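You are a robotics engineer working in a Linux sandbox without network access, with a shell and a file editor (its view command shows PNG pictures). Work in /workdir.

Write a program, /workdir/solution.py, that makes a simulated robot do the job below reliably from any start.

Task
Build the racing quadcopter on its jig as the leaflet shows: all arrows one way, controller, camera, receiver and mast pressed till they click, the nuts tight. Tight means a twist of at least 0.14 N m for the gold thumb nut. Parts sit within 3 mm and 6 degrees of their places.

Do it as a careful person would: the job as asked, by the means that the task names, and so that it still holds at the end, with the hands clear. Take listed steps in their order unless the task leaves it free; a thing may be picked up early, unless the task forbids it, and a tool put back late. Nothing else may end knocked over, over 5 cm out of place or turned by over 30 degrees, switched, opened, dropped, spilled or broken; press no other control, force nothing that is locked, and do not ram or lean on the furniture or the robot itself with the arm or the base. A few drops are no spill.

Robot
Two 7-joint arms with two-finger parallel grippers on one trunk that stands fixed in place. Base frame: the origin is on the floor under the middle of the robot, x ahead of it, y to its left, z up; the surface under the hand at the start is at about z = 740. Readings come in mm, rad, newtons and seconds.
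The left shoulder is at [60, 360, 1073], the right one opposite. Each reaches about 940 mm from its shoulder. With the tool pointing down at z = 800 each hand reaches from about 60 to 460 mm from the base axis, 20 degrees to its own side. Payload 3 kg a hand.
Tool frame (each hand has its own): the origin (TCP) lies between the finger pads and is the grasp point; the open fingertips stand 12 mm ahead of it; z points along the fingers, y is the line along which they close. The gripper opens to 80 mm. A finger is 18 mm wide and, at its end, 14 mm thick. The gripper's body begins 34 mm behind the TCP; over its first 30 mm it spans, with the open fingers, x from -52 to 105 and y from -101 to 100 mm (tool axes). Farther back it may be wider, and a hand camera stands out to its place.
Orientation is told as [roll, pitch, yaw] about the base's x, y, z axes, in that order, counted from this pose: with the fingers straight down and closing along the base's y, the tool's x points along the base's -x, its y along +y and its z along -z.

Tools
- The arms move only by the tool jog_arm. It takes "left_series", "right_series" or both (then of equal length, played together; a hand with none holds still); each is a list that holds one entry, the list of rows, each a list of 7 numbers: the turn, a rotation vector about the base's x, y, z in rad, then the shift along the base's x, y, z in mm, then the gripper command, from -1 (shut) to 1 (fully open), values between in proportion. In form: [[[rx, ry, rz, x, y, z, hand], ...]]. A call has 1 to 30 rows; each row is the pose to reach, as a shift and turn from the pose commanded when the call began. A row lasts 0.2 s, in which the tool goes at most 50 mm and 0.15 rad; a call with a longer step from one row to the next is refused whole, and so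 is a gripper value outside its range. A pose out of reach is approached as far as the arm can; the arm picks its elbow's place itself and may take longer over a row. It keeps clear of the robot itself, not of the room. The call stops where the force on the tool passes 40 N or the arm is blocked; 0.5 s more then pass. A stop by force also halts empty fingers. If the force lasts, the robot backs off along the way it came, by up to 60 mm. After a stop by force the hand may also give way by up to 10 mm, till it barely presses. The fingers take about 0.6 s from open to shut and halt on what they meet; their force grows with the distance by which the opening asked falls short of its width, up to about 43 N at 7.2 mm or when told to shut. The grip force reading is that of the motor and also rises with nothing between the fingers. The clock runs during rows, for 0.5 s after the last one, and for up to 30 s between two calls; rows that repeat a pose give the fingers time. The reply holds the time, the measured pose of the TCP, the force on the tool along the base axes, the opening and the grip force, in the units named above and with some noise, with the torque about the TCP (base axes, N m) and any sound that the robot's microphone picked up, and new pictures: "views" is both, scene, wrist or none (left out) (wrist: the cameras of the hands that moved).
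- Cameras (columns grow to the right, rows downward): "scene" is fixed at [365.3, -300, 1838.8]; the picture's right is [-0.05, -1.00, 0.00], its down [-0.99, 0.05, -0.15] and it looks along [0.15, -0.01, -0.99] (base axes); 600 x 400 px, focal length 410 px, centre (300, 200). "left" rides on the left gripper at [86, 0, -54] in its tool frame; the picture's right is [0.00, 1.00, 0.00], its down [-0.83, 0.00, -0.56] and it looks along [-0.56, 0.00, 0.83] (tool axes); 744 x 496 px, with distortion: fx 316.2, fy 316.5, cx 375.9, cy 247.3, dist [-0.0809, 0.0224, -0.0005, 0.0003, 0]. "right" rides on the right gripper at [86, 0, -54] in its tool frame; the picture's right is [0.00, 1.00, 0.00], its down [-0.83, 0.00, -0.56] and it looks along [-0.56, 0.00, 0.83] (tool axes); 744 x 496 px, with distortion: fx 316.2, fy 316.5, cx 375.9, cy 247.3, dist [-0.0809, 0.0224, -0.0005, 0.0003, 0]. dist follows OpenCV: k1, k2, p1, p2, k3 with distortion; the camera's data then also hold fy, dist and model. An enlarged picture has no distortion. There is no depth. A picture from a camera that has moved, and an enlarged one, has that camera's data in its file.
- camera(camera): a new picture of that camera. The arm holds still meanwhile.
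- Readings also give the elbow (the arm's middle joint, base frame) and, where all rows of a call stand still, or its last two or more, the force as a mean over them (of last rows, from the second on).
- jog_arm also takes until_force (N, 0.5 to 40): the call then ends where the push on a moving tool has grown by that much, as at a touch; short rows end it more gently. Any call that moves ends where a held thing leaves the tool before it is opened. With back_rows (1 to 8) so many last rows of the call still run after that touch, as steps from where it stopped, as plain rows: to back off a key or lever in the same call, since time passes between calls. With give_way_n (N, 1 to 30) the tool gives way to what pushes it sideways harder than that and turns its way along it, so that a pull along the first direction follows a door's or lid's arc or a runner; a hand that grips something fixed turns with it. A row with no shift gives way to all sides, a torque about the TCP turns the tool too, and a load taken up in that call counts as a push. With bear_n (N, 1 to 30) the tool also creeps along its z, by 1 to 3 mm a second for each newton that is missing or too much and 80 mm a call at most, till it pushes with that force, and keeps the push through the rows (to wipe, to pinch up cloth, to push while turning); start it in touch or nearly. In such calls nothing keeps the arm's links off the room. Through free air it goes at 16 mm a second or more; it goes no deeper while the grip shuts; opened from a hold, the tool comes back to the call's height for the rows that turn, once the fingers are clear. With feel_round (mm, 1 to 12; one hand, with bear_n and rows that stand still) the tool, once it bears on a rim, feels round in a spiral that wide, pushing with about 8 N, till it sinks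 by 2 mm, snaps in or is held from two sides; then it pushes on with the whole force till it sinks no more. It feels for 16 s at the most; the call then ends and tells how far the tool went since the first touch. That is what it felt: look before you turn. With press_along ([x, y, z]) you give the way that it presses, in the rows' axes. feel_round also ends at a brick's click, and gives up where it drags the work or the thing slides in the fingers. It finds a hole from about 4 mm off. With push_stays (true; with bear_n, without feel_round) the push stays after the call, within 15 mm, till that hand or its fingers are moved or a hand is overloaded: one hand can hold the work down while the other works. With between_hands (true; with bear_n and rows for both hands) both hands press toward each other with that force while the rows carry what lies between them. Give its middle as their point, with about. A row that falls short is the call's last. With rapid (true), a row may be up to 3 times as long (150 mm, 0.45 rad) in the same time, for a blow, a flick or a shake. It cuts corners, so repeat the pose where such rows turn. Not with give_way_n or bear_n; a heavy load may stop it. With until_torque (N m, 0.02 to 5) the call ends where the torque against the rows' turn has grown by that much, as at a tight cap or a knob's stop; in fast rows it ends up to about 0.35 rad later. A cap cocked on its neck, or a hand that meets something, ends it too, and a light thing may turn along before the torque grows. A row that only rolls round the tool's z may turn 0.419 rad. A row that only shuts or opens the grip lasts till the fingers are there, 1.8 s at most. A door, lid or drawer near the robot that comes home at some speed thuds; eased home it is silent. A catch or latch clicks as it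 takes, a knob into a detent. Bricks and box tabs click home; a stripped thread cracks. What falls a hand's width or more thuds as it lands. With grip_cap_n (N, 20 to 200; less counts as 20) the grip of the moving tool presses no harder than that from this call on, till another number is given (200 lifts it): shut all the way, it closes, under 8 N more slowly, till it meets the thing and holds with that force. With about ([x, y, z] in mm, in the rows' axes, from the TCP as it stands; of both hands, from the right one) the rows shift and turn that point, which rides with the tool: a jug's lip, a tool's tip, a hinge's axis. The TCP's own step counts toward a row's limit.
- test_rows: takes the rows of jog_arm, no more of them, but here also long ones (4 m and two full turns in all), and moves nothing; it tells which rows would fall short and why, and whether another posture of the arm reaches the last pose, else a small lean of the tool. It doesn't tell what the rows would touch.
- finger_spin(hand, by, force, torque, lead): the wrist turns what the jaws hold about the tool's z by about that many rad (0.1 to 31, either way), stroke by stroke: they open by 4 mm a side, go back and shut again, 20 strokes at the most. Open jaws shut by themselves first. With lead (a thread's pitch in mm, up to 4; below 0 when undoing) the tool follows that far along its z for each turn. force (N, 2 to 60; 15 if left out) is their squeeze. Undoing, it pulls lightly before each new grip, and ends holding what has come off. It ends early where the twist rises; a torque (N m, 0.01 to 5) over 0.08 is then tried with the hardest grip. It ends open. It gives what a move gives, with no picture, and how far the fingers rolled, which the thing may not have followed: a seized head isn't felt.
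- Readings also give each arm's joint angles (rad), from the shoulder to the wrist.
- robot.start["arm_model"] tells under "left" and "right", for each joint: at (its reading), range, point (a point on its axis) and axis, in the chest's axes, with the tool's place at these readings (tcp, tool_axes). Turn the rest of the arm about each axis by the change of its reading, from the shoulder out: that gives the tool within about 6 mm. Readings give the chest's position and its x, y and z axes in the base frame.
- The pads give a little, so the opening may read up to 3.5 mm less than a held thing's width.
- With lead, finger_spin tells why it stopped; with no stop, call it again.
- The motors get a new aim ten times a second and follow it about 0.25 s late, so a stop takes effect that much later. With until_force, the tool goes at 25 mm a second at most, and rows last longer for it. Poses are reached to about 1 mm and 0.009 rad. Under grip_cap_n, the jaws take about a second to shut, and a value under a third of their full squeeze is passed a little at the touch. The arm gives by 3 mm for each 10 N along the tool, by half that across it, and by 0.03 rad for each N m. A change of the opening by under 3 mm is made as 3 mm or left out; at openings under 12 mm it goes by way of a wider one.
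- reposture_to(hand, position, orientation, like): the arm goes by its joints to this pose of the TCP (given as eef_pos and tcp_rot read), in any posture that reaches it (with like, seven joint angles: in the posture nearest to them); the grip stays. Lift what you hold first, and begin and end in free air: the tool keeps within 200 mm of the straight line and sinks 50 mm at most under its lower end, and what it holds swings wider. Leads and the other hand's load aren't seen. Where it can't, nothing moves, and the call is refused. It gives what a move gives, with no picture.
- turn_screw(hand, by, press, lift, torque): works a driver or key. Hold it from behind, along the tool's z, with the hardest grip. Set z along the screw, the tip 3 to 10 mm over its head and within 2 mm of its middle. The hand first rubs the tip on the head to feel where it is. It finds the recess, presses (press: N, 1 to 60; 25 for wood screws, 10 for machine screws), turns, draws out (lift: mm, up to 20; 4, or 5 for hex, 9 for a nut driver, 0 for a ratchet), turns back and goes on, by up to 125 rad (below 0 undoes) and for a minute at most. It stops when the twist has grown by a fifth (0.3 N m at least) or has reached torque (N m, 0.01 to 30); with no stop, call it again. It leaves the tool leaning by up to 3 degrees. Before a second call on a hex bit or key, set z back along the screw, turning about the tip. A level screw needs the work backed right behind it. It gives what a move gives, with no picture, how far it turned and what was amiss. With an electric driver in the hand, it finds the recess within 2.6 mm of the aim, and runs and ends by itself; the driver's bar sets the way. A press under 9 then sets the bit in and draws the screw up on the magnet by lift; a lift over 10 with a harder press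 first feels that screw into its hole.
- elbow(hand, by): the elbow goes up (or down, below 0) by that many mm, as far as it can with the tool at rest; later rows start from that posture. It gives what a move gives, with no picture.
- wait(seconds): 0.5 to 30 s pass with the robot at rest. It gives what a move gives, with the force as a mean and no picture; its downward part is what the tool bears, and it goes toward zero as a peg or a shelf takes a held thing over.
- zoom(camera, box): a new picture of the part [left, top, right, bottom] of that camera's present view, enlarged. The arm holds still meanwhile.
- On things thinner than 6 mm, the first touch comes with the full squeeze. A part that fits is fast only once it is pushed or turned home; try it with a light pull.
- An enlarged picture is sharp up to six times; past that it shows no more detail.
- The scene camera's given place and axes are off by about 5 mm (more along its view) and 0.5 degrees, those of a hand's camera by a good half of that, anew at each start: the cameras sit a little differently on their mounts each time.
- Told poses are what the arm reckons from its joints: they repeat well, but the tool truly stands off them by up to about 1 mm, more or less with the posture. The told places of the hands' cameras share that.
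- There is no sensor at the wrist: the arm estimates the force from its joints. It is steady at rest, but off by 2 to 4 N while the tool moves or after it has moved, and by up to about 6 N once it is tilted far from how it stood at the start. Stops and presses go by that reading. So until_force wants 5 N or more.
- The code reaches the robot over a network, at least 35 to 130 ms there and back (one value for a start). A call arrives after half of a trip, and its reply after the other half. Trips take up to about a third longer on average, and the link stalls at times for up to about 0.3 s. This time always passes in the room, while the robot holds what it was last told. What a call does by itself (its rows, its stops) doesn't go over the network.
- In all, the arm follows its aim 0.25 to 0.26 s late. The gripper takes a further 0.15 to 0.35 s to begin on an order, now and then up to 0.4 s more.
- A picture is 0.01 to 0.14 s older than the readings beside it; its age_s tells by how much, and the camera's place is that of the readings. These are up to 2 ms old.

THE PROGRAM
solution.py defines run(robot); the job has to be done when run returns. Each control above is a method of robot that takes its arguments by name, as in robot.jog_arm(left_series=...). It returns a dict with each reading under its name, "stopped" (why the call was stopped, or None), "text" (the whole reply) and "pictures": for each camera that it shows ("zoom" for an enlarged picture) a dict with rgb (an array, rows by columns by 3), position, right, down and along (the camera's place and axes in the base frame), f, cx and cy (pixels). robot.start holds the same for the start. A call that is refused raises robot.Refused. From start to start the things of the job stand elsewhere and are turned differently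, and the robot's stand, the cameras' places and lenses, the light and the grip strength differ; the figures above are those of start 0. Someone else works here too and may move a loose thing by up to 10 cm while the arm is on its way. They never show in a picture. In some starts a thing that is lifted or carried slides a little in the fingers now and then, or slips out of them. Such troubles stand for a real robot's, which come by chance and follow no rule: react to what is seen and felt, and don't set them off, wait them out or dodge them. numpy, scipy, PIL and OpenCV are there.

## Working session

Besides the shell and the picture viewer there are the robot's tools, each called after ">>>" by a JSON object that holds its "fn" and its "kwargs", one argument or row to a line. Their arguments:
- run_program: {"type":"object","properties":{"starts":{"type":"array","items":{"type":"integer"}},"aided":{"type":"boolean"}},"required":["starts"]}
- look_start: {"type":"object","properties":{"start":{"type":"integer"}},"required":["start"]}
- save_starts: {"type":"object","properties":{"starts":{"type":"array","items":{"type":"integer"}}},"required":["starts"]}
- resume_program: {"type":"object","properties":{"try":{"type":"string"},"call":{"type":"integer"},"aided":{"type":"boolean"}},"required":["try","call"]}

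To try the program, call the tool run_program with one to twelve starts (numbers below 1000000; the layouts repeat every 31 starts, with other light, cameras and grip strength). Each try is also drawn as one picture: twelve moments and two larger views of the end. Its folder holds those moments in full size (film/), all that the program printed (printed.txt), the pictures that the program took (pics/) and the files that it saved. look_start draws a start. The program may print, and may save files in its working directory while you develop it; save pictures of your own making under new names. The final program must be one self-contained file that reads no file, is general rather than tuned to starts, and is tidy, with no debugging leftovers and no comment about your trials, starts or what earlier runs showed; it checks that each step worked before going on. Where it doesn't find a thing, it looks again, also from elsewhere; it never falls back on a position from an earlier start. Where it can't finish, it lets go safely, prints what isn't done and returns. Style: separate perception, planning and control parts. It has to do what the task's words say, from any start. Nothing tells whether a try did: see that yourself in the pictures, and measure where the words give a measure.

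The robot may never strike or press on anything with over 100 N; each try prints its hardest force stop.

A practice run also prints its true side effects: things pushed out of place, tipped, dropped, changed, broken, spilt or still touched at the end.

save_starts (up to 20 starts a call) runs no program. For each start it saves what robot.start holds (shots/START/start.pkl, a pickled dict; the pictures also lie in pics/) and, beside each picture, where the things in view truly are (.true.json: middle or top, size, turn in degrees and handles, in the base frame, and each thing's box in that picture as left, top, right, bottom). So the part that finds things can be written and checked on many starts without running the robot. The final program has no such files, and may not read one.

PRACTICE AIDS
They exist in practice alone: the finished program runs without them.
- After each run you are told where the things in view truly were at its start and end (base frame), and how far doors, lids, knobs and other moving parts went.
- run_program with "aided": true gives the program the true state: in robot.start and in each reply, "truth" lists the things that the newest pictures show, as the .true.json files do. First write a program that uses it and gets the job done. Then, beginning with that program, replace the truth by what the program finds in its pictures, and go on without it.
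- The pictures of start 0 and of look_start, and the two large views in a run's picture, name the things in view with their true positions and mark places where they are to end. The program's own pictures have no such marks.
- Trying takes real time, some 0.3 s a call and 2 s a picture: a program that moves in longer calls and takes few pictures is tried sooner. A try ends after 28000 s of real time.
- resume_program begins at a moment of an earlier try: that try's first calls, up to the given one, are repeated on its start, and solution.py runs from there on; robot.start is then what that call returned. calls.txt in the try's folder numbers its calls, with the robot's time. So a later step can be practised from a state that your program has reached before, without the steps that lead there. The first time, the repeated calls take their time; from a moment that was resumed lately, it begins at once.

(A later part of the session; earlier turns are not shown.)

```bash
cd /workdir && cat src/f_sense.py src/l_rig.py
```

```text
# =====================================================================================
# Perception, part 3: keeping the world up to date from pictures
# =====================================================================================

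SURE = 0.53  # the score from which a thing counts as seen
FIRST_LOOK, SECOND_LOOK = 2.0, 1.5  # how far off (mm) a part may be after the survey, and after a search for it
WALL_GAP = 19.0  # between the table and the walls
FINGERS = Shape([(None, solid) for solid in finger_solids(FULLY_OPEN)])
SEARCH_ORDER = ("bottom plate", "top plate", "deck plate", "orange arm", "white arm", "mast", "power board",
                "controller", "receiver", "camera", "standoff", "nut")


def mount_from_fingers(view, tool):
    """A picture of the open fingers in the tool's frame, its camera set to where it truly sits."""
    view = view.within(tool)
    view.hiders, view.mask = [], None
    steps = grid((7, 0.5), (7, 0.5), (9, 1.5), 0, 0, 0)
    steps[:, :3] = steps[:, :3] @ view.camera[:3, :3].T
    rough = best_step(FINGERS, np.eye(4), [view], steps, 0.3)[0]
    fit = refine(FINGERS, rough, [view], [2, 2, 2, 0.001, 0.001, 0.001], (1, 0.6, 0.4))
    view.camera = inverse(fit.pose) @ view.camera
    return view


def calibrate(mounts, finger_views, shots, jig):
    """Refines the cameras' mounts and the jig's pose together. A shot is (number of its mount, tool pose, view)."""
    def mount(k, numbers):
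        return mounts[k] @ motion(numbers[6 * k + 6:6 * k + 12])

    sights = [(FINGERS, view, lambda numbers, k=k: inverse(mount(k, numbers))) for k, view in enumerate(finger_views)]
    sights += [(SHAPES["jig"], view,
                lambda numbers, k=k, tool=tool: inverse(tool @ mount(k, numbers)) @ moved(jig, numbers))
               for k, tool, view in shots]
    spreads = np.r_[3, 3, 1, 0.001, 0.001, 0.02, np.tile([1, 1, 1, 0.006, 0.006, 0.006], len(mounts))]
    numbers = align(sights, spreads, (4, 2.5, 1.5, 1, 0.6, 0.4), 400)[0]
    return [mount(k, numbers) for k in range(len(mounts))], moved(jig, numbers)


def hidden_by(views, things):
    return [view.behind([thing.body for thing in things]) for view in views]


def find_furniture(world, views):
    """Adds the leaflets and the walls behind the table's edges."""
    for entry in find_leaflets(views, world.jig.pose):
        world.things.append(Thing("leaflet", entry.pose, 2 + 30 * (entry.score < 0.55)))
    views = hidden_by(views, world.things[1:])
    for heading in (-np.pi / 2, 0):
        out, distance, score = find_table_edge(views, world.jig.pose, heading)
        if score > 0.3:
            world.walls.append((out, distance + WALL_GAP))


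def find_holders(world, views):
    """Adds the rack and the peg strip, which stand beside the jig."""
    views = hidden_by(views, [thing for thing in world.things if thing is not world.jig])
    for kind in ("rack", "peg strip"):
        fixtures = [thing for thing in world.things if thing.kind in ("jig", "rack")]
        entry = find_wooden(kind, views, world.level, world.jig.middle - [0, 110, 0], fixtures)
        log("found", kind, entry.pose[:2, 3].round(), round(yaw_of(entry.pose) / DEG), round(entry.score, 2))  #dev
        if entry.score > 0.25:
            world.things.append(Thing(kind, entry.pose, 2.0))


def find_parts(world, views, kinds, tumbled=False):
    """Adds those parts of these kinds that are not yet known, and notes where doubtful ones lie."""
    views = hidden_by(views, [thing for thing in world.things
                              if thing.kind == "leaflet" or "plate" in thing.kind and not thing.seat])
    for kind in kinds:
        for _ in range(2):
            own = hidden_by(views, [thing for thing in world.mistakable(kind)
                                    if "plate" not in kind and alike(thing.kind, kind)])
            count, usual = world.missing(kind), patterns(kind)[:USUAL_RESTS.get(kind, 1)]
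            known = [thing for thing in world.things if thing.kind not in KIT] + world.mistakable(kind)
            entries = distinct(find(world, usual, own, False), known) if count else []
            if tumbled and sum(entry.score > 0.72 for entry in entries) < count:
                entries += [entry for pattern in patterns(kind) for entry in find(world, [pattern], own, True)]
                entries = distinct(entries, known)
            for entry in entries[:count]:
                log("found", kind, apply(entry.pose, SHAPES[kind].middle).round(), round(entry.score, 2), round(tilt_of(entry.pose) / DEG))  #dev
                if entry.score > SURE:
                    sunk = lowest(SHAPES[kind], entry.pose) < world.level - 1.5
                    overhead = entry.pose[:3, 3] + 1e4 * UP
                    pose = laid_flat(kind, entry.pose, world.level, overhead) if sunk else entry.pose
                    world.things.append(Thing(kind, pose, SECOND_LOOK if tumbled else FIRST_LOOK))
                    views = hidden_by(views, world.things[-1:]) if "plate" in kind else views
                elif entry.score > 0.3:
                    world.hints.append(entry)


def find_everything(world, views):
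    find_furniture(world, views)
    find_parts(world, views, SEARCH_ORDER[:3])
    find_holders(world, views)
    find_parts(world, views, SEARCH_ORDER[3:])
    find_clutter(world, views)


def find_clutter(world, views):
    pitch, first = 5.0, np.array([30, -180])
    places = (np.stack(np.mgrid[:200, :340], -1) + first) * pitch
    views = hidden_by(views, [thing for thing in world.things if thing.kind == "leaflet"])
    heights = clutter_heights(views, world.things, places.reshape(-1, 2), world.level).reshape(places.shape[:2])
    heights = np.nan_to_num(heights, nan=5).astype(np.float32)
    heights = cv2.morphologyEx(heights, cv2.MORPH_OPEN, np.ones((2, 2), np.uint8))
    world.clutter = first - 1, np.pad(cv2.dilate(heights, np.ones((3, 3), np.uint8)), 1), pitch


def laid_flat(kind, pose, level, eye):
    """The nearest pose in which the thing rests on that level, moved along the line of sight."""
    shape, rest = SHAPES[kind], rests(kind)[rest_of(kind, pose)]
    up = rest[2, :3]
    if kind in ROUND and abs(up[2]) < 0.9:
        up = np.r_[unit(pose[2, :2]) * norm(up[:2]), up[2]]
    axis, middle = np.cross(pose[:3, :3] @ up, UP), apply(pose, shape.middle)
    pose = shift(*middle) @ turn(*unit(axis) * np.arcsin(min(norm(axis), 1))) @ shift(*-middle) @ pose
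    ray = middle - eye
    return shift(*ray * (level - lowest(shape, pose)) / ray[2]) @ pose


def resting_fit(world, thing, pose, view):
    """The fit of a loose part from about this pose, flat on what lies under it if that suits the picture."""
    kind, shape = thing.kind, thing.shape
    spins = 0 if kind in ROUND and pose[2, 2] > 0.9 else (0.11, max(0.02, 1.2 / shape.radius))
    rough = best_step(shape, pose, [view], grid((6, 1.2), (6, 1.2), 0, 0, 0, spins), 0.7)[0]
    fits = [refine(shape, start, [view], [3, 3, 2.5, 0.1, 0.1, 0.1], reaches, 300)
            for start, reaches in ((rough, (1.5, 1, 0.6, 0.4, 0.3)), (pose, (5, 3, 2, 1.2, 0.7, 0.4, 0.3)))]
    best = max(fits, key=lambda fit: fit.score)
    under = world.heights(apply(best.pose, part_points(kind))[:, :2], 0, [
        other for other in world.others(thing) if other.low[2] < lowest(shape, best.pose) + 1
        and other.kind != "leaflet" and (other.kind not in KIT or thing.lies_on(other))])
    flats = [refine(shape, laid_flat(kind, best.pose, level, view.eye), [view], [2, 2, 0.15, 0.001, 0.001, 0.1],
                    (1.5, 0.8, 0.4, 0.3), 300)
             for level in {world.level, *np.percentile(under, (30, 80), method="nearest")}]
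    flat_fit = max(flats, key=lambda fit: fit.score)
    log("  close", kind, round(best.score, 2), round(flat_fit.score, 2), round(tilt_of(best.pose) / DEG, 1))  #dev
    return max(flat_fit, best._replace(score=0.88 * best.score), key=lambda fit: fit.score)


def squared_rests(kind, pose, level):
    """A box-like part in all its rests on that level, with its sides in the places that they have in this pose."""
    x, y, _ = min(pose[:3, :3].T, key=lambda axis: abs(axis[2]))
    middle, body = apply(pose, SHAPES[kind].solids[0].middle), SHAPES[kind].solids[0].middle
    return [flat(*middle[:2], level, np.arctan2(y, x) + k * np.pi / 2) @ shift(*-apply(rest, body)[:2]) @ rest
            for rest in rests(kind) for k in range(4)]


def close_fit(world, thing, view):
    """A loose part's pose in a close picture, and its score."""
    def fit_from(start):
        pose, score = resting_fit(world, thing, start, view)
        pattern = patterns(thing.kind)[rest_of(thing.kind, pose)]
        if thing.kind not in BOXES:
            pose = right_way_round(pattern, pose, [view], [1, 1, 0.3, 0.01, 0.01, 0.05], (1, 0.6, 0.3))
        return Found(thing.kind, pose, score * min(1.0, pattern.scores(pose[None], [view])[0] / 0.5) ** 0.5)

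    fits = [fit_from(thing.pose @ flip) for flip in [np.eye(4)] + FLIPS.get(thing.kind, [])]
    best = max(fits, key=lambda fit: fit.score)
    if thing.kind in BOXES and 0.35 < best.score < 0.85:
        fits += map(fit_from, squared_rests(thing.kind, best.pose, max(world.level, thing.low[2])))
    return max(fits, key=lambda fit: fit.score)[1:]


def held_fit(view, tool, load):
    """The load with its pose in the fingers as the picture shows it, and a score. It may have slid."""
    shape, view = load.thing.shape, view.within(tool)
    thin = 0.03 if "plate" in load.thing.kind else 0.006
    best = refine(shape, load.hold, [view], [1.0, 0.3, 0.25, thin, 0.012, 0.008], (1.5, 0.8, 0.4, 0.25, 0.2))
    slides = grid((12, 1), 0, (8, 1), 0, (0.36, max(0.03, 1 / shape.radius)), 0)
    roughs = [best_step(shape, load.hold, [view], slides, 0.5)]
    if load.pinch.axis is None and load.thing.kind not in ROUND:  # it may also have spun about the pin that is held
        pin_at, slides = shift(*load.pinch.point), grid((3, 1.5), (1.5, 1.5), (4.5, 1.5), 0, (0.15, 0.03), 0)
        roughs += [best_step(shape, load.hold @ pin_at @ turn(z=spin) @ inverse(pin_at), [view], slides, 0.5)
                   for spin in np.arange(-36, 37, 2) * DEG]
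    rough = max(roughs, key=lambda entry: entry[1])[0]
    slid = refine(shape, rough, [view], [2, 0.5, 2, 0.03, 0.06, 0.02], (1.5, 1, 0.6, 0.4, 0.25, 0.2))
    log("  held", load.thing.kind, round(best.score, 2), step_between(load.hold, best.pose) * [1, 1, 1, 57, 57, 57], round(slid.score, 2), step_between(load.hold, slid.pose) * [1, 1, 1, 57, 57, 57])  #dev
    best = slid if slid.score > best.score + 0.07 else best
    return load._replace(hold=best.pose), best.score


@functools.lru_cache(maxsize=2)
def build_shape(filled):
    """The jig with parts on these seats, as one shape. The motor arms' ends have too much play to go by."""
    members = [(SHAPES["jig"], np.eye(4))] + [(SHAPES[SEATS[k].kind], SEATS[k].pose) for k in filled]
    return Shape([(None, apply(pose, solid.corners)) for shape, pose in members for solid in shape.solids],
                 [(None, apply(pose, mark)) for shape, pose in members for _, mark in shape.marks],
                 trusted=lambda points: (points[:, 2] < 20.7) | (np.abs(points[:, 1]) < 30))


def build_fit(world, view):
    """The jig's pose as this picture shows the jig and what is built on it."""
    shape = build_shape(tuple(k for k, seat in enumerate(SEATS) if world.occupant(seat)))
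    rough = best_step(shape, world.jig.pose, [view], grid((2.5, 0.5), (2.5, 0.5), 0, 0, 0, 0), 0.25, 2500)[0]
    near, far = (refine(shape, start, [view], [1, 1, 0.25, 0.001, 0.001, 0.005], (*wide, 0.8, 0.5, 0.3, 0.25), 2500)
                 for start, wide in ((world.jig.pose, [1.5]), (rough, [])))
    fit = far if far.score > near.score + 0.02 else near
    log("  build", round(fit.score, 2), step_between(world.jig.pose, fit.pose) * [1, 1, 1, 57, 57, 57])  #dev
    return fit


def is_seated(world, seat, view):
    """Whether the picture shows a part on this seat, the right way round."""
    shape = SHAPES[seat.kind]
    home = build_fit(world, view.behind([(shape, world.jig.pose @ seat.pose)])).pose @ seat.pose
    bounds, reaches = [1.5, 1.5, 0.7, 0.02, 0.02, 0.04], (1.2, 0.7, 0.4, 0.3)
    fit = refine(shape, home, [view], bounds, (2,) + reaches)
    off = step_between(home, right_way_round(patterns(seat.kind)[0], fit.pose, [view], bounds, reaches))
    log("  seated?", seat.kind, round(fit.score, 2), off * [1, 1, 1, 57, 57, 57])  #dev
    arrow_seen = shape.marks[0][0] is None or (arrow_match(shape, fit.pose, [view]) or 0) > 0.5
    turned = norm(off[3:5 if seat.kind in ROUND else 6])
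    return arrow_seen and fit.score > 0.45 and norm(off[:3]) < 2.5 and turned < 5 * DEG


def missed_in(views, thing, world):
    """Whether the pictures show the place of a part well, and show that it is not there."""
    tall = [other for other in world.others(thing, world.jig)
            if other.high[2] > thing.high[2] and other.shape.radius > 50]
    views = best_views(thing.shape, thing.pose, hidden_by(views, tall), 3)
    points = apply(thing.pose, thing.shape.points)
    if not views or max(view.sees(points).mean() for view in views) < 0.8:
        return False
    poses = stepped(thing.shape, thing.pose, grid((3, 1.5), (3, 1.5), 0, 0, 0, 0))
    return patterns(thing.kind)[rest_of(thing.kind, thing.pose)].scores(poses, views).max() < 0.55
# =====================================================================================
# Control, part 2: moving the arms about, and looking for things
# =====================================================================================

STATIONS = {  # for each round of looking: the camera's place from the jig, how steeply it looks down, and its turn
    "right": [[(-220, -230, 80, 0), (30, -240, 65, 0), (10, 0, 65, 0), (-220, 30, 80, 0)],
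              [(-280, -120, 88, 0), (-100, -240, 75, -35), (90, -230, 58, -20), (-90, 60, 75, 20)]],
    "left": [[(-220, 390, 80, 0), (-110, 220, 68, 0), (10, 400, 65, 0)],
             [(-270, 280, 88, 0), (-100, 430, 75, -25), (70, 330, 58, 0)]]}


class Unfinished(Exception):
    """The job cannot go on."""


class Rig:
    """The two arms. One works while the other one is parked, and an empty hand travels open."""

    def __init__(self, robot, world):
        self.hands = {side: Hand(robot, side) for side in PARKS}
        left, right = (hand.arm for hand in self.hands.values())
        self.planners = {"left": Planner(world, left, right), "right": Planner(world, right, left)}
        self.working, self.knocks = self.hands["left"], 0

    def lift_clear(self, hand, least=0.0):
        planner = self.planners[hand.side]
        widths = [hand.width] if hand.load else [hand.width, (hand.width + FULLY_OPEN) / 2, FULLY_OPEN]
        heights = [planner.hover(hand.pose, width, hand.load, least)[2, 3] - hand.pose[2, 3] for width in widths]
        if max(heights) > 0.5:
            hand.go(raised(hand.pose, max(heights)))

    def travel(self, hand, *poses):
        """Takes the hand to the first pose, in free air, in a stance that suits the rest. Returns whether it did."""
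        if self.working not in (None, hand):
            self.park()
        self.working = hand
        self.lift_clear(hand)
        if not hand.load and hand.opening < FULLY_OPEN:
            hand.grip(FULLY_OPEN)
        stops = self.planners[hand.side].route(hand.pose, hand.joints, poses, hand.width, hand.load)
        stopped = stops and any(hand.swing(*stop) for stop in stops)
        if stopped or not stops:  #dev
            log.say("travel", hand.side, stopped and hand.stopped or stopped or "no route", hand.pose[:3, 3].round(), poses[0][:3, 3].round())  #dev
        if stopped:
            self.knocks += "force" in (hand.stopped or "")
            hand.hold_still(3)
            hand.go(raised(hand.pose, 15))
            if self.knocks > 3:
                raise Unfinished("something that cannot be made out is in the hand's way")
        return bool(stops) and not stopped

    def park(self):
        hand = self.working
        for _ in range(3):
            if self.working is None or self.travel(hand, PARKS[hand.side]):
                self.working = None
                return
            hand.go(raised(hand.pose, 40))
        raise Unfinished(f"the {hand.side} arm finds no way back")


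class Scout:
    """Takes pictures, and keeps the world up to date with them."""

    def __init__(self, rig, world):
        self.rig, self.world = rig, world

    def look_from(self, hand, place, elevation, yaw=0.0, leeway=180):
        """A picture from that place of the camera, or from so much nearer; None if the hand cannot get there."""
        planner, back = self.rig.planners[hand.side], unit((hand.arm.shoulder - place) * [1, 1, 0])
        pose = turn(z=yaw) @ turn(y=elevation + np.arcsin((TOOL_DOWN @ hand.mount)[2, 2])) @ TOOL_DOWN
        for distance in range(0, leeway + 1, 20):
            pose[:3, 3] = place + distance * back - pose[:3, :3] @ hand.mount[:3, 3]
            if hand.arm.stretch(pose) < EASY_STRETCH and planner.reaches(pose):
                if planner.headroom([pose], FULLY_OPEN, None)[0] < 0 and self.rig.travel(hand, pose):
                    hand.hold_still()
                    return hand.look()
        return None

    def look_at(self, place, count=2):
        """Up to so many pictures of a place on the table, from different sides."""
        views, bearings = [], []
        tall = [thing for thing in self.world.things
                if thing.high[2] > place[2] + 35 and norm((thing.middle - place)[:2]) > thing.shape.radius / 2]
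        for hand in sorted(self.rig.hands.values(),
                           key=lambda hand: norm((place - hand.arm.shoulder)[:2]) - 150 * (hand is self.rig.working)):
            ahead = np.arctan2(*(place - hand.arm.shoulder)[1::-1])
            for elevation, aside in itertools.product((68, 56, 44), (-20, 20, 0, -50, 50)):
                bearing = ahead + aside * DEG
                eye = place - apply(turn(z=bearing) @ turn(y=elevation * DEG), (250, 0, 0))
                hidden = any(thing.hides(place + 15 * UP, eye) for thing in tall)
                if len(views) < count and not hidden and all(abs(bearing - other) > 0.3 for other in bearings):
                    view = self.look_from(hand, eye, elevation * DEG, bearing, 0)
                    views, bearings = (views + [view], bearings + [bearing]) if view else (views, bearings)
            if views:
                break
        return views

    def tour(self, hand, number):
        """Pictures of the hand's side of the table, each with the tool's pose."""
        shots = []
        for x, y, elevation, yaw in STATIONS[hand.side][number]:
            view = self.look_from(hand, self.world.jig.middle + [x, y, 330], elevation * DEG, yaw * DEG)
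            shots += [(hand.pose, view)] if view else []
        return shots

    def find_jig(self):
        world, hand, views = self.world, self.rig.hands["right"], []
        ahead = hand.arm.shoulder * [1, 1, 0] + [440, 140, world.level + 340]
        world.jig = Thing("jig", shift(*ahead[:2] + [150, 0], world.level), 1.0)
        for y in (0, 170, -130):
            views += filter(None, [self.look_from(hand, ahead + [0, y, 0], 65 * DEG)])
            entry = find_wooden("jig", views, world.level, world.jig.middle)
            log("jig", entry.pose[:3, 3], entry.score)  #dev
            if entry.score > 0.55:
                world.jig.put(entry.pose, 1.0)
                return world.things.append(world.jig)
        raise Unfinished("the jig is not to be seen")

    def survey(self):
        """Finds the jig, sets the cameras right by it and by the fingers, and then finds everything else."""
        world, hands, shots, finger_views = self.world, list(self.rig.hands.values()), [], []
        self.find_jig()
        for number, hand in enumerate(hands):
            own = self.tour(hand, 0)
            finger_views.append(mount_from_fingers(hand.look(apply(hand.pose, FINGERS.corners * 1.1)), hand.pose))
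            hand.mount, hand.neutral = finger_views[-1].camera, table_colour([view.rgb for _, view in own])
            shots += [(number, tool, view) for tool, view in own]
        views = [view for _, _, view in shots]

        def remount():
            for number, tool, view in shots:
                view.camera, view.neutral, view.mask = tool @ hands[number].mount, hands[number].neutral, None

        remount()
        pose = find_wooden("jig", views, world.level, world.jig.middle).pose
        (hands[0].mount, hands[1].mount), pose = calibrate([hand.mount for hand in hands], finger_views, shots, pose)
        world.jig.put(flat(*pose[:3, 3], yaw_of(pose)), 0.3)
        world.level = pose[2, 3]
        remount()
        find_everything(world, views)
        log("missing", KIT - Counter(thing.kind for thing in world.things), [(t.kind, t.middle.round()) for t in world.things if t.kind not in KIT], world.walls)  #dev
        for kind in self.missing_kinds():
            self.follow_hints(kind, 1)
        if self.missing_kinds():
            self.look_around(1)
        log.dump(world)  #dev

    def missing_kinds(self):
        return [kind for kind in SEARCH_ORDER if self.world.missing(kind)]

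    def look_around(self, number):
        hands = sorted(self.rig.hands.values(), key=lambda hand: hand is not self.rig.working)
        self.take_stock([view for hand in hands for _, view in self.tour(hand, number)])

    def follow_hints(self, kind, wanted):
        """Takes a closer look at doubtful finds of a kind, as long as so many of it are missing."""
        for _ in range(3):
            hints = [hint for hint in self.world.hints if hint.kind == kind]
            hint = max(hints, key=lambda hint: hint.score, default=None)
            if hint and self.world.missing(kind) >= wanted:
                self.take_stock(self.look_at(apply(hint.pose, SHAPES[kind].middle)))
                self.world.hints = [other for other in self.world.hints
                                    if norm(other.pose[:3, 3] - hint.pose[:3, 3]) > 40]

    def search(self, kind, near=None):
        """Looks for a part until one more of its kind is known: round the place given, at doubtful finds, all over."""
        missing = self.world.missing(kind)
        if near is not None:
            under = [thing for thing in self.world.fixed() if thing.kind != "leaflet"]
            top = self.world.heights(near[None, :2], ROOMY, under)
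            self.take_stock(self.look_at(np.r_[near[:2], min(top[0], self.world.level + 70)], 3))
        for number in (1, 0):
            self.follow_hints(kind, missing)
            if self.world.missing(kind) >= missing:
                self.look_around(number)
        self.follow_hints(kind, missing)

    def take_stock(self, views):
        """Forgets the parts that are no longer where they were, and looks for all that are missing."""
        gone = [thing for thing in self.world.loose() if missed_in(views, thing, self.world)]
        self.world.things = self.world.others(*gone)
        log("stock", "gone", [thing.kind for thing in gone], "missing", self.missing_kinds())  #dev
        find_parts(self.world, views, self.missing_kinds(), tumbled=True)

    def find_again(self, thing, near):
        log("find again", thing.kind, near.round())  #dev
        self.world.things = self.world.others(thing)
        self.search(thing.kind, near)

    def review(self, thing):
        """Finds a part afresh from several sides; what was known stands if that neither shows nor rules it out."""
        world, missing, views = self.world, self.world.missing(thing.kind), self.look_at(thing.middle, 3)
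        ruled_out = missed_in(views, thing, world)
        world.things.remove(thing)
        find_parts(world, views, [thing.kind], tumbled=True)
        log("review", thing.kind, ruled_out, world.missing(thing.kind) > missing)  #dev
        if world.missing(thing.kind) > missing and not ruled_out:
            world.things.append(Thing(thing.kind, thing.pose, SECOND_LOOK))

    def inspect(self, hand, thing):
        """Measures a part, and those beside it, from close by. Returns whether it is still there."""
        hand.hold_still()
        view = hand.look(np.vstack([thing.middle + box(-38, 38, -38, 38, 0, 0),
                                    apply(thing.pose, thing.shape.corners * 1.15)]))
        pose, score = close_fit(self.world, thing, view)
        log("inspect", thing.kind, round(score, 2), step_between(thing.pose, pose) * [1, 1, 1, 57, 57, 57])  #dev
        if score < SURE:
            return False
        thing.put(pose, 0.4)
        for other in self.world.loose():
            if other is not thing and other.kind == thing.kind and overlap(thing.kind, pose, other.kind, other.pose):
                self.world.things.remove(other)
            elif other.doubt > 1 and norm(other.middle - thing.middle) < 60 + other.shape.radius:
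                if view.sees(apply(other.pose, other.shape.points)).mean() > 0.7:
                    other_pose, score = close_fit(self.world, other, view)
                    if score > SURE + 0.1:
                        other.put(other_pose, 0.8)
        return True

    def measure_load(self, hand, view=None):
        """Measures how the part lies in the fingers, and returns whether that is much as it was thought to be.

        A part that cannot be made out counts as held askew.
        """
        load = hand.load
        if load.pinch.skew:
            return True
        view = view or hand.look(apply(hand.pose @ load.hold, load.thing.shape.corners * 1.3))
        measured, score = held_fit(view, hand.pose, load)
        hand.load = measured if score > 0.4 else load._replace(pinch=load.pinch._replace(skew=True))
        points = part_points(load.thing.kind)
        return norm(apply(hand.load.hold, points) - apply(load.hold, points)).max() < 3 + load.thing.shape.radius / 25

    def finds_seated(self, hand, seat):
        """Whether a part shows on its seat, from where the hand is or else from farther off."""
        home = self.world.jig.pose @ seat.pose
        hand.hold_still()
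        view = hand.look(apply(home, np.vstack([SHAPES[seat.kind].corners * 1.15, box(-35, 35, -35, 35, 0, 0)])))
        return is_seated(self.world, seat, view) or any(
            is_seated(self.world, seat, view) for view in self.look_at(apply(home, SHAPES[seat.kind].middle)))
```

```bash
cd /workdir && cat src/b_models.py src/c_world.py
```

```text
# =====================================================================================
# The kit. A part's frame has its origin on the underside, x along the arrow and z up.
# =====================================================================================

def arrow(x, length, z):
    half = [(x - length / 2, 0.13 * length), (x, 0.13 * length), (x, 0.35 * length), (x + length / 2, 0)]
    return at_height(mirrored(half), z)


def hole(x, y, radius, z):
    return None, at_height(circle(x, y, radius), z)


def pin(x, y, radius, low, high, bevel, run=None):
    return lathe(x, y, (radius, low), (radius, high - (run or bevel)), (radius - bevel, high))


def four(x, y):
    return [(x, y), (x, -y), (-x, y), (-x, -y)]


def block(half_x, half_y, bevel, low, high):
    half = [(-half_x, half_y - bevel), (bevel - half_x, half_y), (half_x - bevel, half_y), (half_x, half_y - bevel)]
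    return prism(mirrored(half), low, high)


def motor_arm(colour):
    """The origin is at the hole for the stud, and the motor lies along x."""
    return Shape([(colour, prism(mirrored([(-21, 5), (-8, 8.5), (84, 7.1)]), 0, 5)),
                  (colour, cylinder(96, 0, 15.5, 0, 5)), (colour, rounded_box(34, 60, -5.8, 5.8, 3, 10, 1.2)),
                  ("black", box(60, 83, -3.9, 3.9, 4, 6.6)), (None, cylinder(96, 0, 12, 5, 10)),
                  ("black", pin(96, 0, 13.9, 10, 24, 0.8)), (None, pin(96, 0, 2.5, 24, 34, 0.5))],
                 [hole(0, 0, 2.7, 5), hole(-15, 0, 1.75, 5)]
                 + [hole(96 + x, y, 2.55, 24) for x, y in circle(0, 0, 8.5, 6)])


STUDS = four(40, 22)
POSTS = four(15.25, 15.25)
PLATE = prism(mirrored([(-75, 18), (-52, 29), (52, 29), (80, 14)]), 0, 3)
BOARD = mirrored([(-20.5, 16.5), (-19.33, 19.33), (-16.5, 20.5), (16.5, 20.5), (19.33, 19.33), (20.5, 16.5)])
STUD_HOLES = [hole(x, y, 2.8, 3) for x, y in STUDS]
KEY_HOLES = [hole(-5, 0, 2.7, 0), hole(5.5, 0, 1.7, 0)]

SHAPES = {
    "jig": Shape(
        [("wood", box(-124.3, 124.3, -106.3, 106.3, 0, 6)), (None, box(-71.75, 74.65, -19.8, 19.8, 6, 17.6)),
         (None, pin(-63, 0, 4.9, 17.6, 24.9, 0.8)), (None, pin(65.9, 0, 3, 17.6, 24.9, 0.8))]
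        + [(None, cylinder(x, y, 11.75, 6, 20.6)) for x, y in four(107.5, 89.6)],
        [("orange", arrow(99.8, 35.8, 6))], spacing=2),
    "rack": Shape(
        [("wood", box(-130, 130, -57.5, 57.5, 0, 5))]
        + [("wood", box(-130, 130, y - 4, y + 4, 5, 15)) for y in (-39.5, 39.5)], spacing=3),
    "peg strip": Shape(
        [("wood", box(-80, 80, -16, 16, 0, 5.5))] + [(None, cylinder(x, 0, 2.2, 5.5, 16)) for x in (-60, -20, 20, 60)],
        spacing=2),
    "leaflet": Shape(
        [("white", np.array([(x, y, z) for y in (-210, 210) for x, z in ((0, 0), (131, 266.5), (132, 266), (1, 0))])),
         (None, np.array([(x, y, z) for y in (-209, 209) for x, z in ((2, 0), (62, 120), (165, 0))]))], spacing=5),
    "bottom plate": Shape(
        [("black", PLATE)] + [(None, pin(x, y, 2.5, 3, 52.4, 1, 1.2)) for x, y in STUDS]
        + [(None, pin(x, y, 1.4, 3, 7.6, 0.5)) for x, y in four(29.39, 11.39)],
        [("orange", arrow(0, 32.2, 3.15)), hole(-63, 0, 5.25, 3), hole(66, 0, 3.25, 3)]),
    "orange arm": motor_arm("orange"),
    "white arm": motor_arm("white"),
    "deck plate": Shape(
        [("grey", PLATE)] + [(None, pin(x, y, 1.5, 3, 22.4, 0.6, 1.2)) for x, y in POSTS]
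        + [(None, pin(x, 0, radius, 3, 8, 0.6)) for x, radius in ((-64, 2.5), (-53.5, 1.5), (56, 2.5), (66.5, 1.5))],
        [("orange", arrow(31, 14.1, 3.1)), ("black", at_height(mirrored([(-11.5, 11.5), (11.5, 11.5)]), 3.2))]
        + STUD_HOLES),
    "power board": Shape(
        [("blue", prism(BOARD, 0, 9)), ("black", rod((-25, -9, 4.5), (-25, 9, 4.5), 4.35))],
        [("white", arrow(0, 20.1, 9)), ("black", at_height([(-9, -15), (9, -15), (9, -19), (-9, -19)], 9))]
        + [hole(x, y, 1.9, 9) for x, y in POSTS]),
    "controller": Shape(
        [("red", prism(BOARD, 4.3, 10)), ("black", prism(BOARD, 0, 4.3))],
        [("white", arrow(0, 20.1, 10))] + [hole(x, y, 1.9, 10) for x, y in POSTS]),
    "receiver": Shape(
        [("green", rounded_box(-10.9, 10.9, -9.4, 9.4, 6.4, 16, 1.4)), ("green", block(10.7, 9.2, 0.8, 0, 6.4))]
        + [("black", rod((-10.9, 5.2 * side, 11.7), (-26.8, 10.9 * side, 15.4), 1.3)) for side in (1, -1)],
        KEY_HOLES),
    "camera": Shape(
        [("yellow", rounded_box(-11, 11, -9.5, 9.5, 5.5, 24, 2.1)), ("yellow", block(10.9, 9.4, 1.2, 0, 5.5)),
         ("black", apply(shift(0, 0, 14.5) @ turn(0, np.pi / 2, 0), pin(0, 0, 6.9, 11, 20, 1)))], KEY_HOLES),
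    "standoff": Shape([("purple", cylinder(0, 0, 6, 0, 30))], [hole(0, 0, 2.9, 30)]),
    "top plate": Shape(
        [("black", PLATE), (None, pin(0, 0, 4, 3, 12.2, 1))], [("orange", arrow(64, 22.2, 3.1))] + STUD_HOLES),
    "nut": Shape([("yellow", cylinder(0, 0, 10.3, 3, 12)), (None, cylinder(0, 0, 7.3, 0, 3))],
                 [hole(0, 0, 2.8, z) for z in (12, 0)] * 3),  # the hole counts thrice, as the knurled rim tells little
    "mast": Shape(
        [("white", lathe(0, 0, (19, 36), (19, 41), (18.6, 42.5), (17.5, 43.6), (16, 44))),
         ("black", cylinder(0, 0, 14, 0, 9.5)), ("black", cylinder(0, 0, 8.6, 9.5, 12.2)),
         ("black", cylinder(0, 0, 4, 12.2, 36))]),
}


def alike(kind, other_kind):
    return SHAPES[kind].colours[0] == SHAPES[other_kind].colours[0] or "plate" in kind and "plate" in other_kind


ROUND = ("standoff", "nut", "mast")
SIDES = [(0, 1, 0), (0, -1, 0)]
ARM_FALLS = [(-0.07, 1, 0.08), (-0.07, -1, 0.08), (0, 0, 1)]
FALLEN = {  # the directions, in a part's frame, that can point down when it does not stand upright
    "bottom plate": [(0, 0, 1), (0, 1, 0.09), (0, -1, 0.09)], "deck plate": [(0, 0.25, 1), (0, -0.25, 1)],
    "top plate": [(0, 0.2, 1), (0, -0.2, 1)], "orange arm": ARM_FALLS, "white arm": ARM_FALLS,
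    "power board": [(0, 0, 1), (1, 0, 0)] + SIDES, "controller": [(0, 0, 1), (1, 0, 0), (-1, 0, 0)] + SIDES,
    "receiver": SIDES + [(0, 0, 1), (1, 0, 0)], "camera": SIDES + [(0, 0, 1), (-1, 0, 0)], "standoff": [(0, 1, 0)],
    "nut": [(0, 0, 1), (0, 1, 0)], "mast": [(0, 1, -0.14), (0, 0, 1)]}


def grounded(shape, pose):
    """The pose shifted so that the shape touches the level of the origin, with its middle over that."""
    return shift(*-apply(pose, shape.middle)[:2], -lowest(shape, pose)) @ pose


@functools.cache
def rests(kind):
    """The poses in which a thing can lie on a level top; upright comes first."""
    shape, poses = SHAPES[kind], []
    for down in unit(np.array([-UP] + FALLEN.get(kind, []), float)):
        axis = np.cross(down, -UP)
        axis = unit(axis) if axis.any() else np.array([1.0, 0, 0])
        poses.append(grounded(shape, turn(*axis * np.arccos(-down[2]))))
    return poses


def rest_of(kind, pose):
    """The number of the rest that this pose is nearest to."""
    if kind in ROUND:
        return int(np.argmin([abs(rest[2, 2] - pose[2, 2]) for rest in rests(kind)]))
    return int(np.argmax([rest[2, :3] @ pose[2, :3] for rest in rests(kind)]))


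TOOL_DOWN = np.diag([-1.0, 1.0, -1.0, 1.0])
FULLY_OPEN = 80.0


def finger_solids(width):
    """The two fingers, that far apart, in the tool's frame: pads, tips and their slanted stems."""
    side = [(-8.55, -5.3), (8.55, -5.3), (8.55, 9.85), (6.2, 12), (-6.2, 12), (-8.55, 9.85)]
    stem = [(8.55, 8.1, -5.3), (8.55, 15.6, -5.3), (10.6, 25.05, -22.5), (10.6, 17.4, -22.5)]
    finger = [np.array([(x, y, z) for x, z in side for y in faces]) for faces in ((-0.1, 9.45), (9.45, 14.3))]
    finger.append(np.array([(sign * x, y, z) for sign in (1, -1) for x, y, z in stem]))
    return [apply(turn(z=angle) @ shift(y=width / 2), solid) for angle in (0, np.pi) for solid in finger]


def palm_solids(width):
    """The rest of the hand: the fingers' roots, the body, the box and the camera on it, and the flange."""
    roots = [apply(turn(z=angle) @ shift(y=width / 2), box(-10.6, 10.6, 11, 26, -34, -22.5)) for angle in (0, np.pi)]
    body = np.vstack([box(-21, 21, -101, 101, -36, -34), box(-32, 32, -104, 104, -100, -60)])
    return roots + [body, box(-53, -26, -16, 16, -84, -46), box(26, 106, -22, 22, -85, -58),
                    box(72, 106, -16, 16, -60, -43), cylinder(0, 0, 48, -160, -88)]


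@functools.lru_cache(maxsize=8)
def hand_shape(width):
    return Shape([(None, solid) for solid in finger_solids(width) + palm_solids(width)[:3]], spacing=50)


# A seat: where a part belongs in the jig's frame, how far above that its holes meet the pins, and how it is made fast.
Seat = namedtuple("Seat", "kind pose entry fastening", defaults=[None])
ARM_SEATS = [Seat("orange arm" if x > 0 else "white arm", flat(x, y, 21, np.arctan2(np.sign(y), np.sign(x))), 49.4)
             for x, y in STUDS]
SEATS = ([Seat("bottom plate", shift(z=18), 7)] + ARM_SEATS
         + [Seat("deck plate", shift(z=26), 44.4), Seat("power board", shift(z=30), 18.4),
            Seat("controller", shift(z=39.1), 9.3, "click"), Seat("receiver", shift(-59, 0, 29), 5, "click"),
            Seat("camera", shift(61, 0, 29), 5, "click")]
         + [Seat("standoff", shift(x, y, 29), 41.4) for x, y in STUDS] + [Seat("top plate", shift(z=59), 11.4)]
         + [Seat("nut", shift(x, y, 62), 8.4, "thread") for x, y in STUDS] + [Seat("mast", shift(z=62), 9.2, "click")])
KIT = Counter(seat.kind for seat in SEATS)

# A pinch: a point between two faces, the line across them (None if the part is round there), their distance,
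# how far past the point the fingertips should and must reach, and a cost. Those under 1 are firm enough for fitting.
# In a skew pinch the pads do not lie flat on faces, so the part may turn between them.
Pinch = namedtuple("Pinch", "point axis width sink least cost skew", defaults=[False])
ALONG, ACROSS = (1, 0, 0), (0, 1, 0)


def edge_pinches(*places):
    return [Pinch((x, 0, 1.5), ACROSS, 58, 4, 0.8, abs(x) / 40) for x in places]


MOTOR_PINCH = Pinch((96, 0, 17), None, 27.8, 5, 2, 2)
ARM_PINCHES = [Pinch((46, 0, 2.5), ACROSS, 15.4, 4, 1, 0), Pinch((30, 0, 2.5), ACROSS, 15.8, 4, 1, 0.5),
               Pinch((62, 0, 2.5), ACROSS, 14.9, 4, 1, 0.6), MOTOR_PINCH,
               Pinch((47, 0, 5), (0, 0, 1), 10, 5, 0, 3), Pinch((72, 0, 3.3), (0, 0, 1), 6.6, 5, 0, 3.5)]
BOARD_PINCHES = [Pinch((0, 0, 5), ACROSS, 41, 4, 1, 0), Pinch((0, 0, 5), (0, 0, 1), 10, 5, 1, 2)] + [
    Pinch((0, 0, 5), (1, y, 0), 54.7, 4, 1, 3) for y in (1, -1)]
PINCHES = {
    "bottom plate": edge_pinches(0, 9, -9) + [Pinch((x, 0, 42), ACROSS, 49, 6, 2, 2) for x in (40, -40)]
    + [Pinch((x, y, 40), None, 5, 6, 3, 4) for x, y in STUDS],
    "deck plate": edge_pinches(0, 10, -10, 25, -25) + [Pinch((0, 0, 14), (1, y, 0), 46.1, 5, 2, 3) for y in (1, -1)]
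    + [Pinch((0, y, 14), ALONG, 33.5, 5, 2, 2.5) for y in (15.25, -15.25)]
    + [Pinch((x, 0, 14), ACROSS, 33.5, 5, 2, 2.5) for x in (15.25, -15.25)],
    "top plate": edge_pinches(0, 12, -12, 25, -25, 38, -38) + [Pinch((0, 0, 8), None, 8, 4, 2, 2.5)],
    "orange arm": ARM_PINCHES, "white arm": ARM_PINCHES,
    "power board": BOARD_PINCHES + [Pinch((-4.4, 0, 4.5), ALONG, 49.9, 4, 2, 1.5)],
    "controller": BOARD_PINCHES + [Pinch((0, 0, 5), ALONG, 41, 4, 1, 0.2)],
    "receiver": [Pinch((0, 0, 9), ACROSS, 18.8, 5, 2, 0), Pinch((0, 0, 8), (0, 0, 1), 16, 5, 2, 1)],
    "camera": [Pinch((0, 0, 14.5), ACROSS, 19, 5, 2, 0), Pinch((4.5, 0, 14.5), ALONG, 31, 8, 3, 1),
               Pinch((0, 0, 12), (0, 0, 1), 24, 6, 2, 1)],
    "standoff": [Pinch((0, 0, 24), None, 12, 5, 2.5, 0), Pinch((0, 0, 6), None, 12, 5, 2.5, 1),
                 Pinch((0, 0, 15), (0, 0, 1), 30, 5, 2.5, 1)],
    "nut": [Pinch((0, 0, 7.5), None, 20.2, 5, 2.5, 0), Pinch((0, 0, 6), (0, 0, 1), 12, 5, 2.5, 1)],
    "mast": [Pinch((0, 0, 38.5), None, 38, 6, 2.5, 0), Pinch((0, 0, 5), None, 28, 5, 2.5, 1.5),
             Pinch((0, 0, 22), (0, 0, 1), 44, 5, 2.5, 2)],
}
# =====================================================================================
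# The world: what stands where, and how high the hand has to be to clear it
# =====================================================================================

TIGHT, WIDE, ROOMY = 1.2, 4.0, 12.0  # sideways margins: for the fingers, for the rest of the hand, and on the way
Load = namedtuple("Load", "thing hold pinch")  # a part in the hand, its pose in the tool's frame, and where it is held


def looked_up(first, heights, places, pitch=1.0):
    """The heights of a grid with an empty border, at these places."""
    rows, columns = (np.clip(places[..., k] / pitch - first[k] + 0.5, 0, heights.shape[k] - 1).astype(np.intp)
                     for k in (0, 1))
    return heights[rows, columns]


class Thing:
    """Something on the table; doubt is how far off (mm) its pose may be."""

    def __init__(self, kind, pose, doubt):
        self.kind, self.shape, self.seat = kind, SHAPES[kind], None
        self.put(pose, doubt)

    def put(self, pose, doubt):
        self.pose, self.doubt, self.reliefs = pose, doubt, {}
        self.middle, corners = apply(pose, self.shape.middle), apply(pose, self.shape.corners)
        self.low, self.high = corners.min(0), corners.max(0)
        self.bounds = np.array([self.low - [doubt + 1, doubt + 1, 1e3], self.high + [doubt + 1, doubt + 1, 30]])

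    @property
    def body(self):
        return self.shape, self.pose

    def heights(self, places, margin):
        """How high the thing reaches within that margin of each place; 0 where it is farther off."""
        if not self.reliefs:
            first, top, _, _ = self.shape.relief(self.pose)
            self.reliefs[0] = first, np.maximum(top, 0)
        grow = round(margin + self.doubt) if margin else 0
        if grow not in self.reliefs:
            first, top = self.reliefs[0]
            disc = cv2.getStructuringElement(cv2.MORPH_ELLIPSE, (2 * grow + 1,) * 2)
            self.reliefs[grow] = first - grow, cv2.dilate(np.pad(top, grow), disc)
        return looked_up(*self.reliefs[grow], places)

    def hides(self, point, eye):
        back = inverse(self.pose)
        return self.shape.hides(apply(back, [point]), apply(back, eye), 8)[0]

    def reaches_over(self, other):
        return other.heights(apply(self.pose, part_points(self.kind)), 0).astype(bool).mean() > 0.05

    def lies_on(self, other):
        if (self.low[:2] > other.high[:2]).any() or (self.high[:2] < other.low[:2]).any():
            return False
        first, _, owner, foot = self.shape.relief(self.pose)
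        below = other.heights(np.argwhere(owner >= 0) + first, 0)
        gaps = (foot[owner >= 0] - below)[below > 0]
        return len(gaps) > 8 and np.median(gaps) > -2.5


class World:
    def __init__(self, level):
        self.level, self.things, self.walls, self.jig = level, [], [], None
        self.hints, self.misses, self.random = [], [], np.random.default_rng(0)
        self.clutter = np.zeros(2), np.zeros((1, 1), np.float32), 1.0

    def loose(self, *kinds):
        return [thing for thing in self.things if thing.kind in (kinds or KIT) and not thing.seat]

    def fixed(self):
        return [thing for thing in self.things if thing.kind not in KIT or thing.seat]

    def others(self, *left_out):
        return [thing for thing in self.things if thing not in left_out]

    def missing(self, kind):
        return KIT[kind] - sum(thing.kind == kind for thing in self.things)

    def mistakable(self, kind):
        """The parts that may pass for one of this kind: the loose ones, and the seated ones of its colour."""
        return [thing for thing in self.things if thing.kind in KIT and (not thing.seat or alike(thing.kind, kind))]

    def misses_at(self, thing, pinch):
        """How often a pinch of this sort has failed on a part where it lies now."""
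        return sum((kind, other.axis, other.width) == (thing.kind, pinch.axis, pinch.width)
                   and norm(place - thing.middle) < 25 for kind, other, place in self.misses)

    def in_work_area(self, place):
        x, y, _ = place - self.jig.middle
        within_walls = all(place @ out < distance for out, distance in self.walls)
        return within_walls and place[0] > 245 and x < 420 and abs(y) < 560

    def occupant(self, seat):
        return next((thing for thing in self.things if thing.seat is seat), None)

    def open_seats(self, *kinds):
        return [seat for seat in SEATS if seat.kind in (kinds or KIT) and not self.occupant(seat)]

    def finished_build(self):
        return [Thing(seat.kind, self.jig.pose @ seat.pose, 0.0) for seat in SEATS]

    def to_come(self, seat):
        """The parts that will be built in between now and this seat's turn."""
        earlier = itertools.takewhile(lambda pair: pair[0] is not seat, zip(SEATS, self.finished_build))
        return [thing for other, thing in earlier if not self.occupant(other)]

    def heights(self, places, margin, things):
        """How high the table, the walls or these things reach within that margin of each place."""
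        heights = np.full(places.shape[:-1], self.level, np.float32)
        low, high = places.min(-2), places.max(-2)
        bounds = np.array([thing.bounds for thing in things]).reshape(-1, 2, 3)[..., :places.shape[-1]]
        nears = ((bounds[:, 0] - margin < high[..., None, :]) & (bounds[:, 1] + margin > low[..., None, :])).all(-1).T
        for thing, near in itertools.compress(zip(things, nears), nears.any(tuple(range(1, nears.ndim)))):
            heights[near] = np.maximum(heights[near], thing.heights(places[..., :2][near], margin))
        for (x, y, _), distance in self.walls:
            if np.maximum(low[..., :2] * (x, y), high[..., :2] * (x, y)).sum(-1).max() > distance - margin:
                heights[x * places[..., 0] + y * places[..., 1] > distance - margin] = 1e4
        return heights

    def rise(self, points, margin, things):
        """How far each set of points has to go up to be over all that is within the margin; far below zero, a bound."""
        return np.maximum((self.heights(points, margin, things) - points[..., 2]).max(-1), -30)

    def clutter_at(self, places):
        """How high something that is no known thing may reach at each place."""
        first, heights, pitch = self.clutter
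        return self.level + looked_up(first, heights, places, pitch)


def skin_of(solids, spacing):
    """Points over the outside of these solids."""
    points = np.vstack([solid.skin(spacing) for solid in solids])
    return points[np.min([solid.gaps(points) for solid in solids], axis=0) > -1]


@functools.cache
def part_points(kind):
    return skin_of(SHAPES[kind].solids, 3.5)


PAD = box(-9, 9, 0, 14.3, -5.3, 12)
FINGER_POINTS = skin_of([Solid(corners) for corners in (PAD, finger_solids(0)[2], palm_solids(0)[0])], 2.6)
PALM_POINTS = skin_of([Solid(corners) for corners in palm_solids(0)[2:]], 8.0)
PALM_POINTS = PALM_POINTS[(PALM_POINTS[:, 2] > -99) | (norm(PALM_POINTS[:, :2]) > 45)]


def finger_points(width):
    one = FINGER_POINTS + [0, width / 2, 0]
    return np.vstack([one, one * [-1, -1, 1]])


def finger_rise(world, poses, width, things, margin=TIGHT):
    return world.rise(placed(poses, finger_points(width)), margin, things) + 0.3


def palm_rise(world, poses, things, margin=WIDE):
    return world.rise(placed(poses, PALM_POINTS), margin, things) + 2.5


def hand_rise(world, poses, width, things, margin=TIGHT):
    return np.maximum(finger_rise(world, poses, width, things, margin), palm_rise(world, poses, things))
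```

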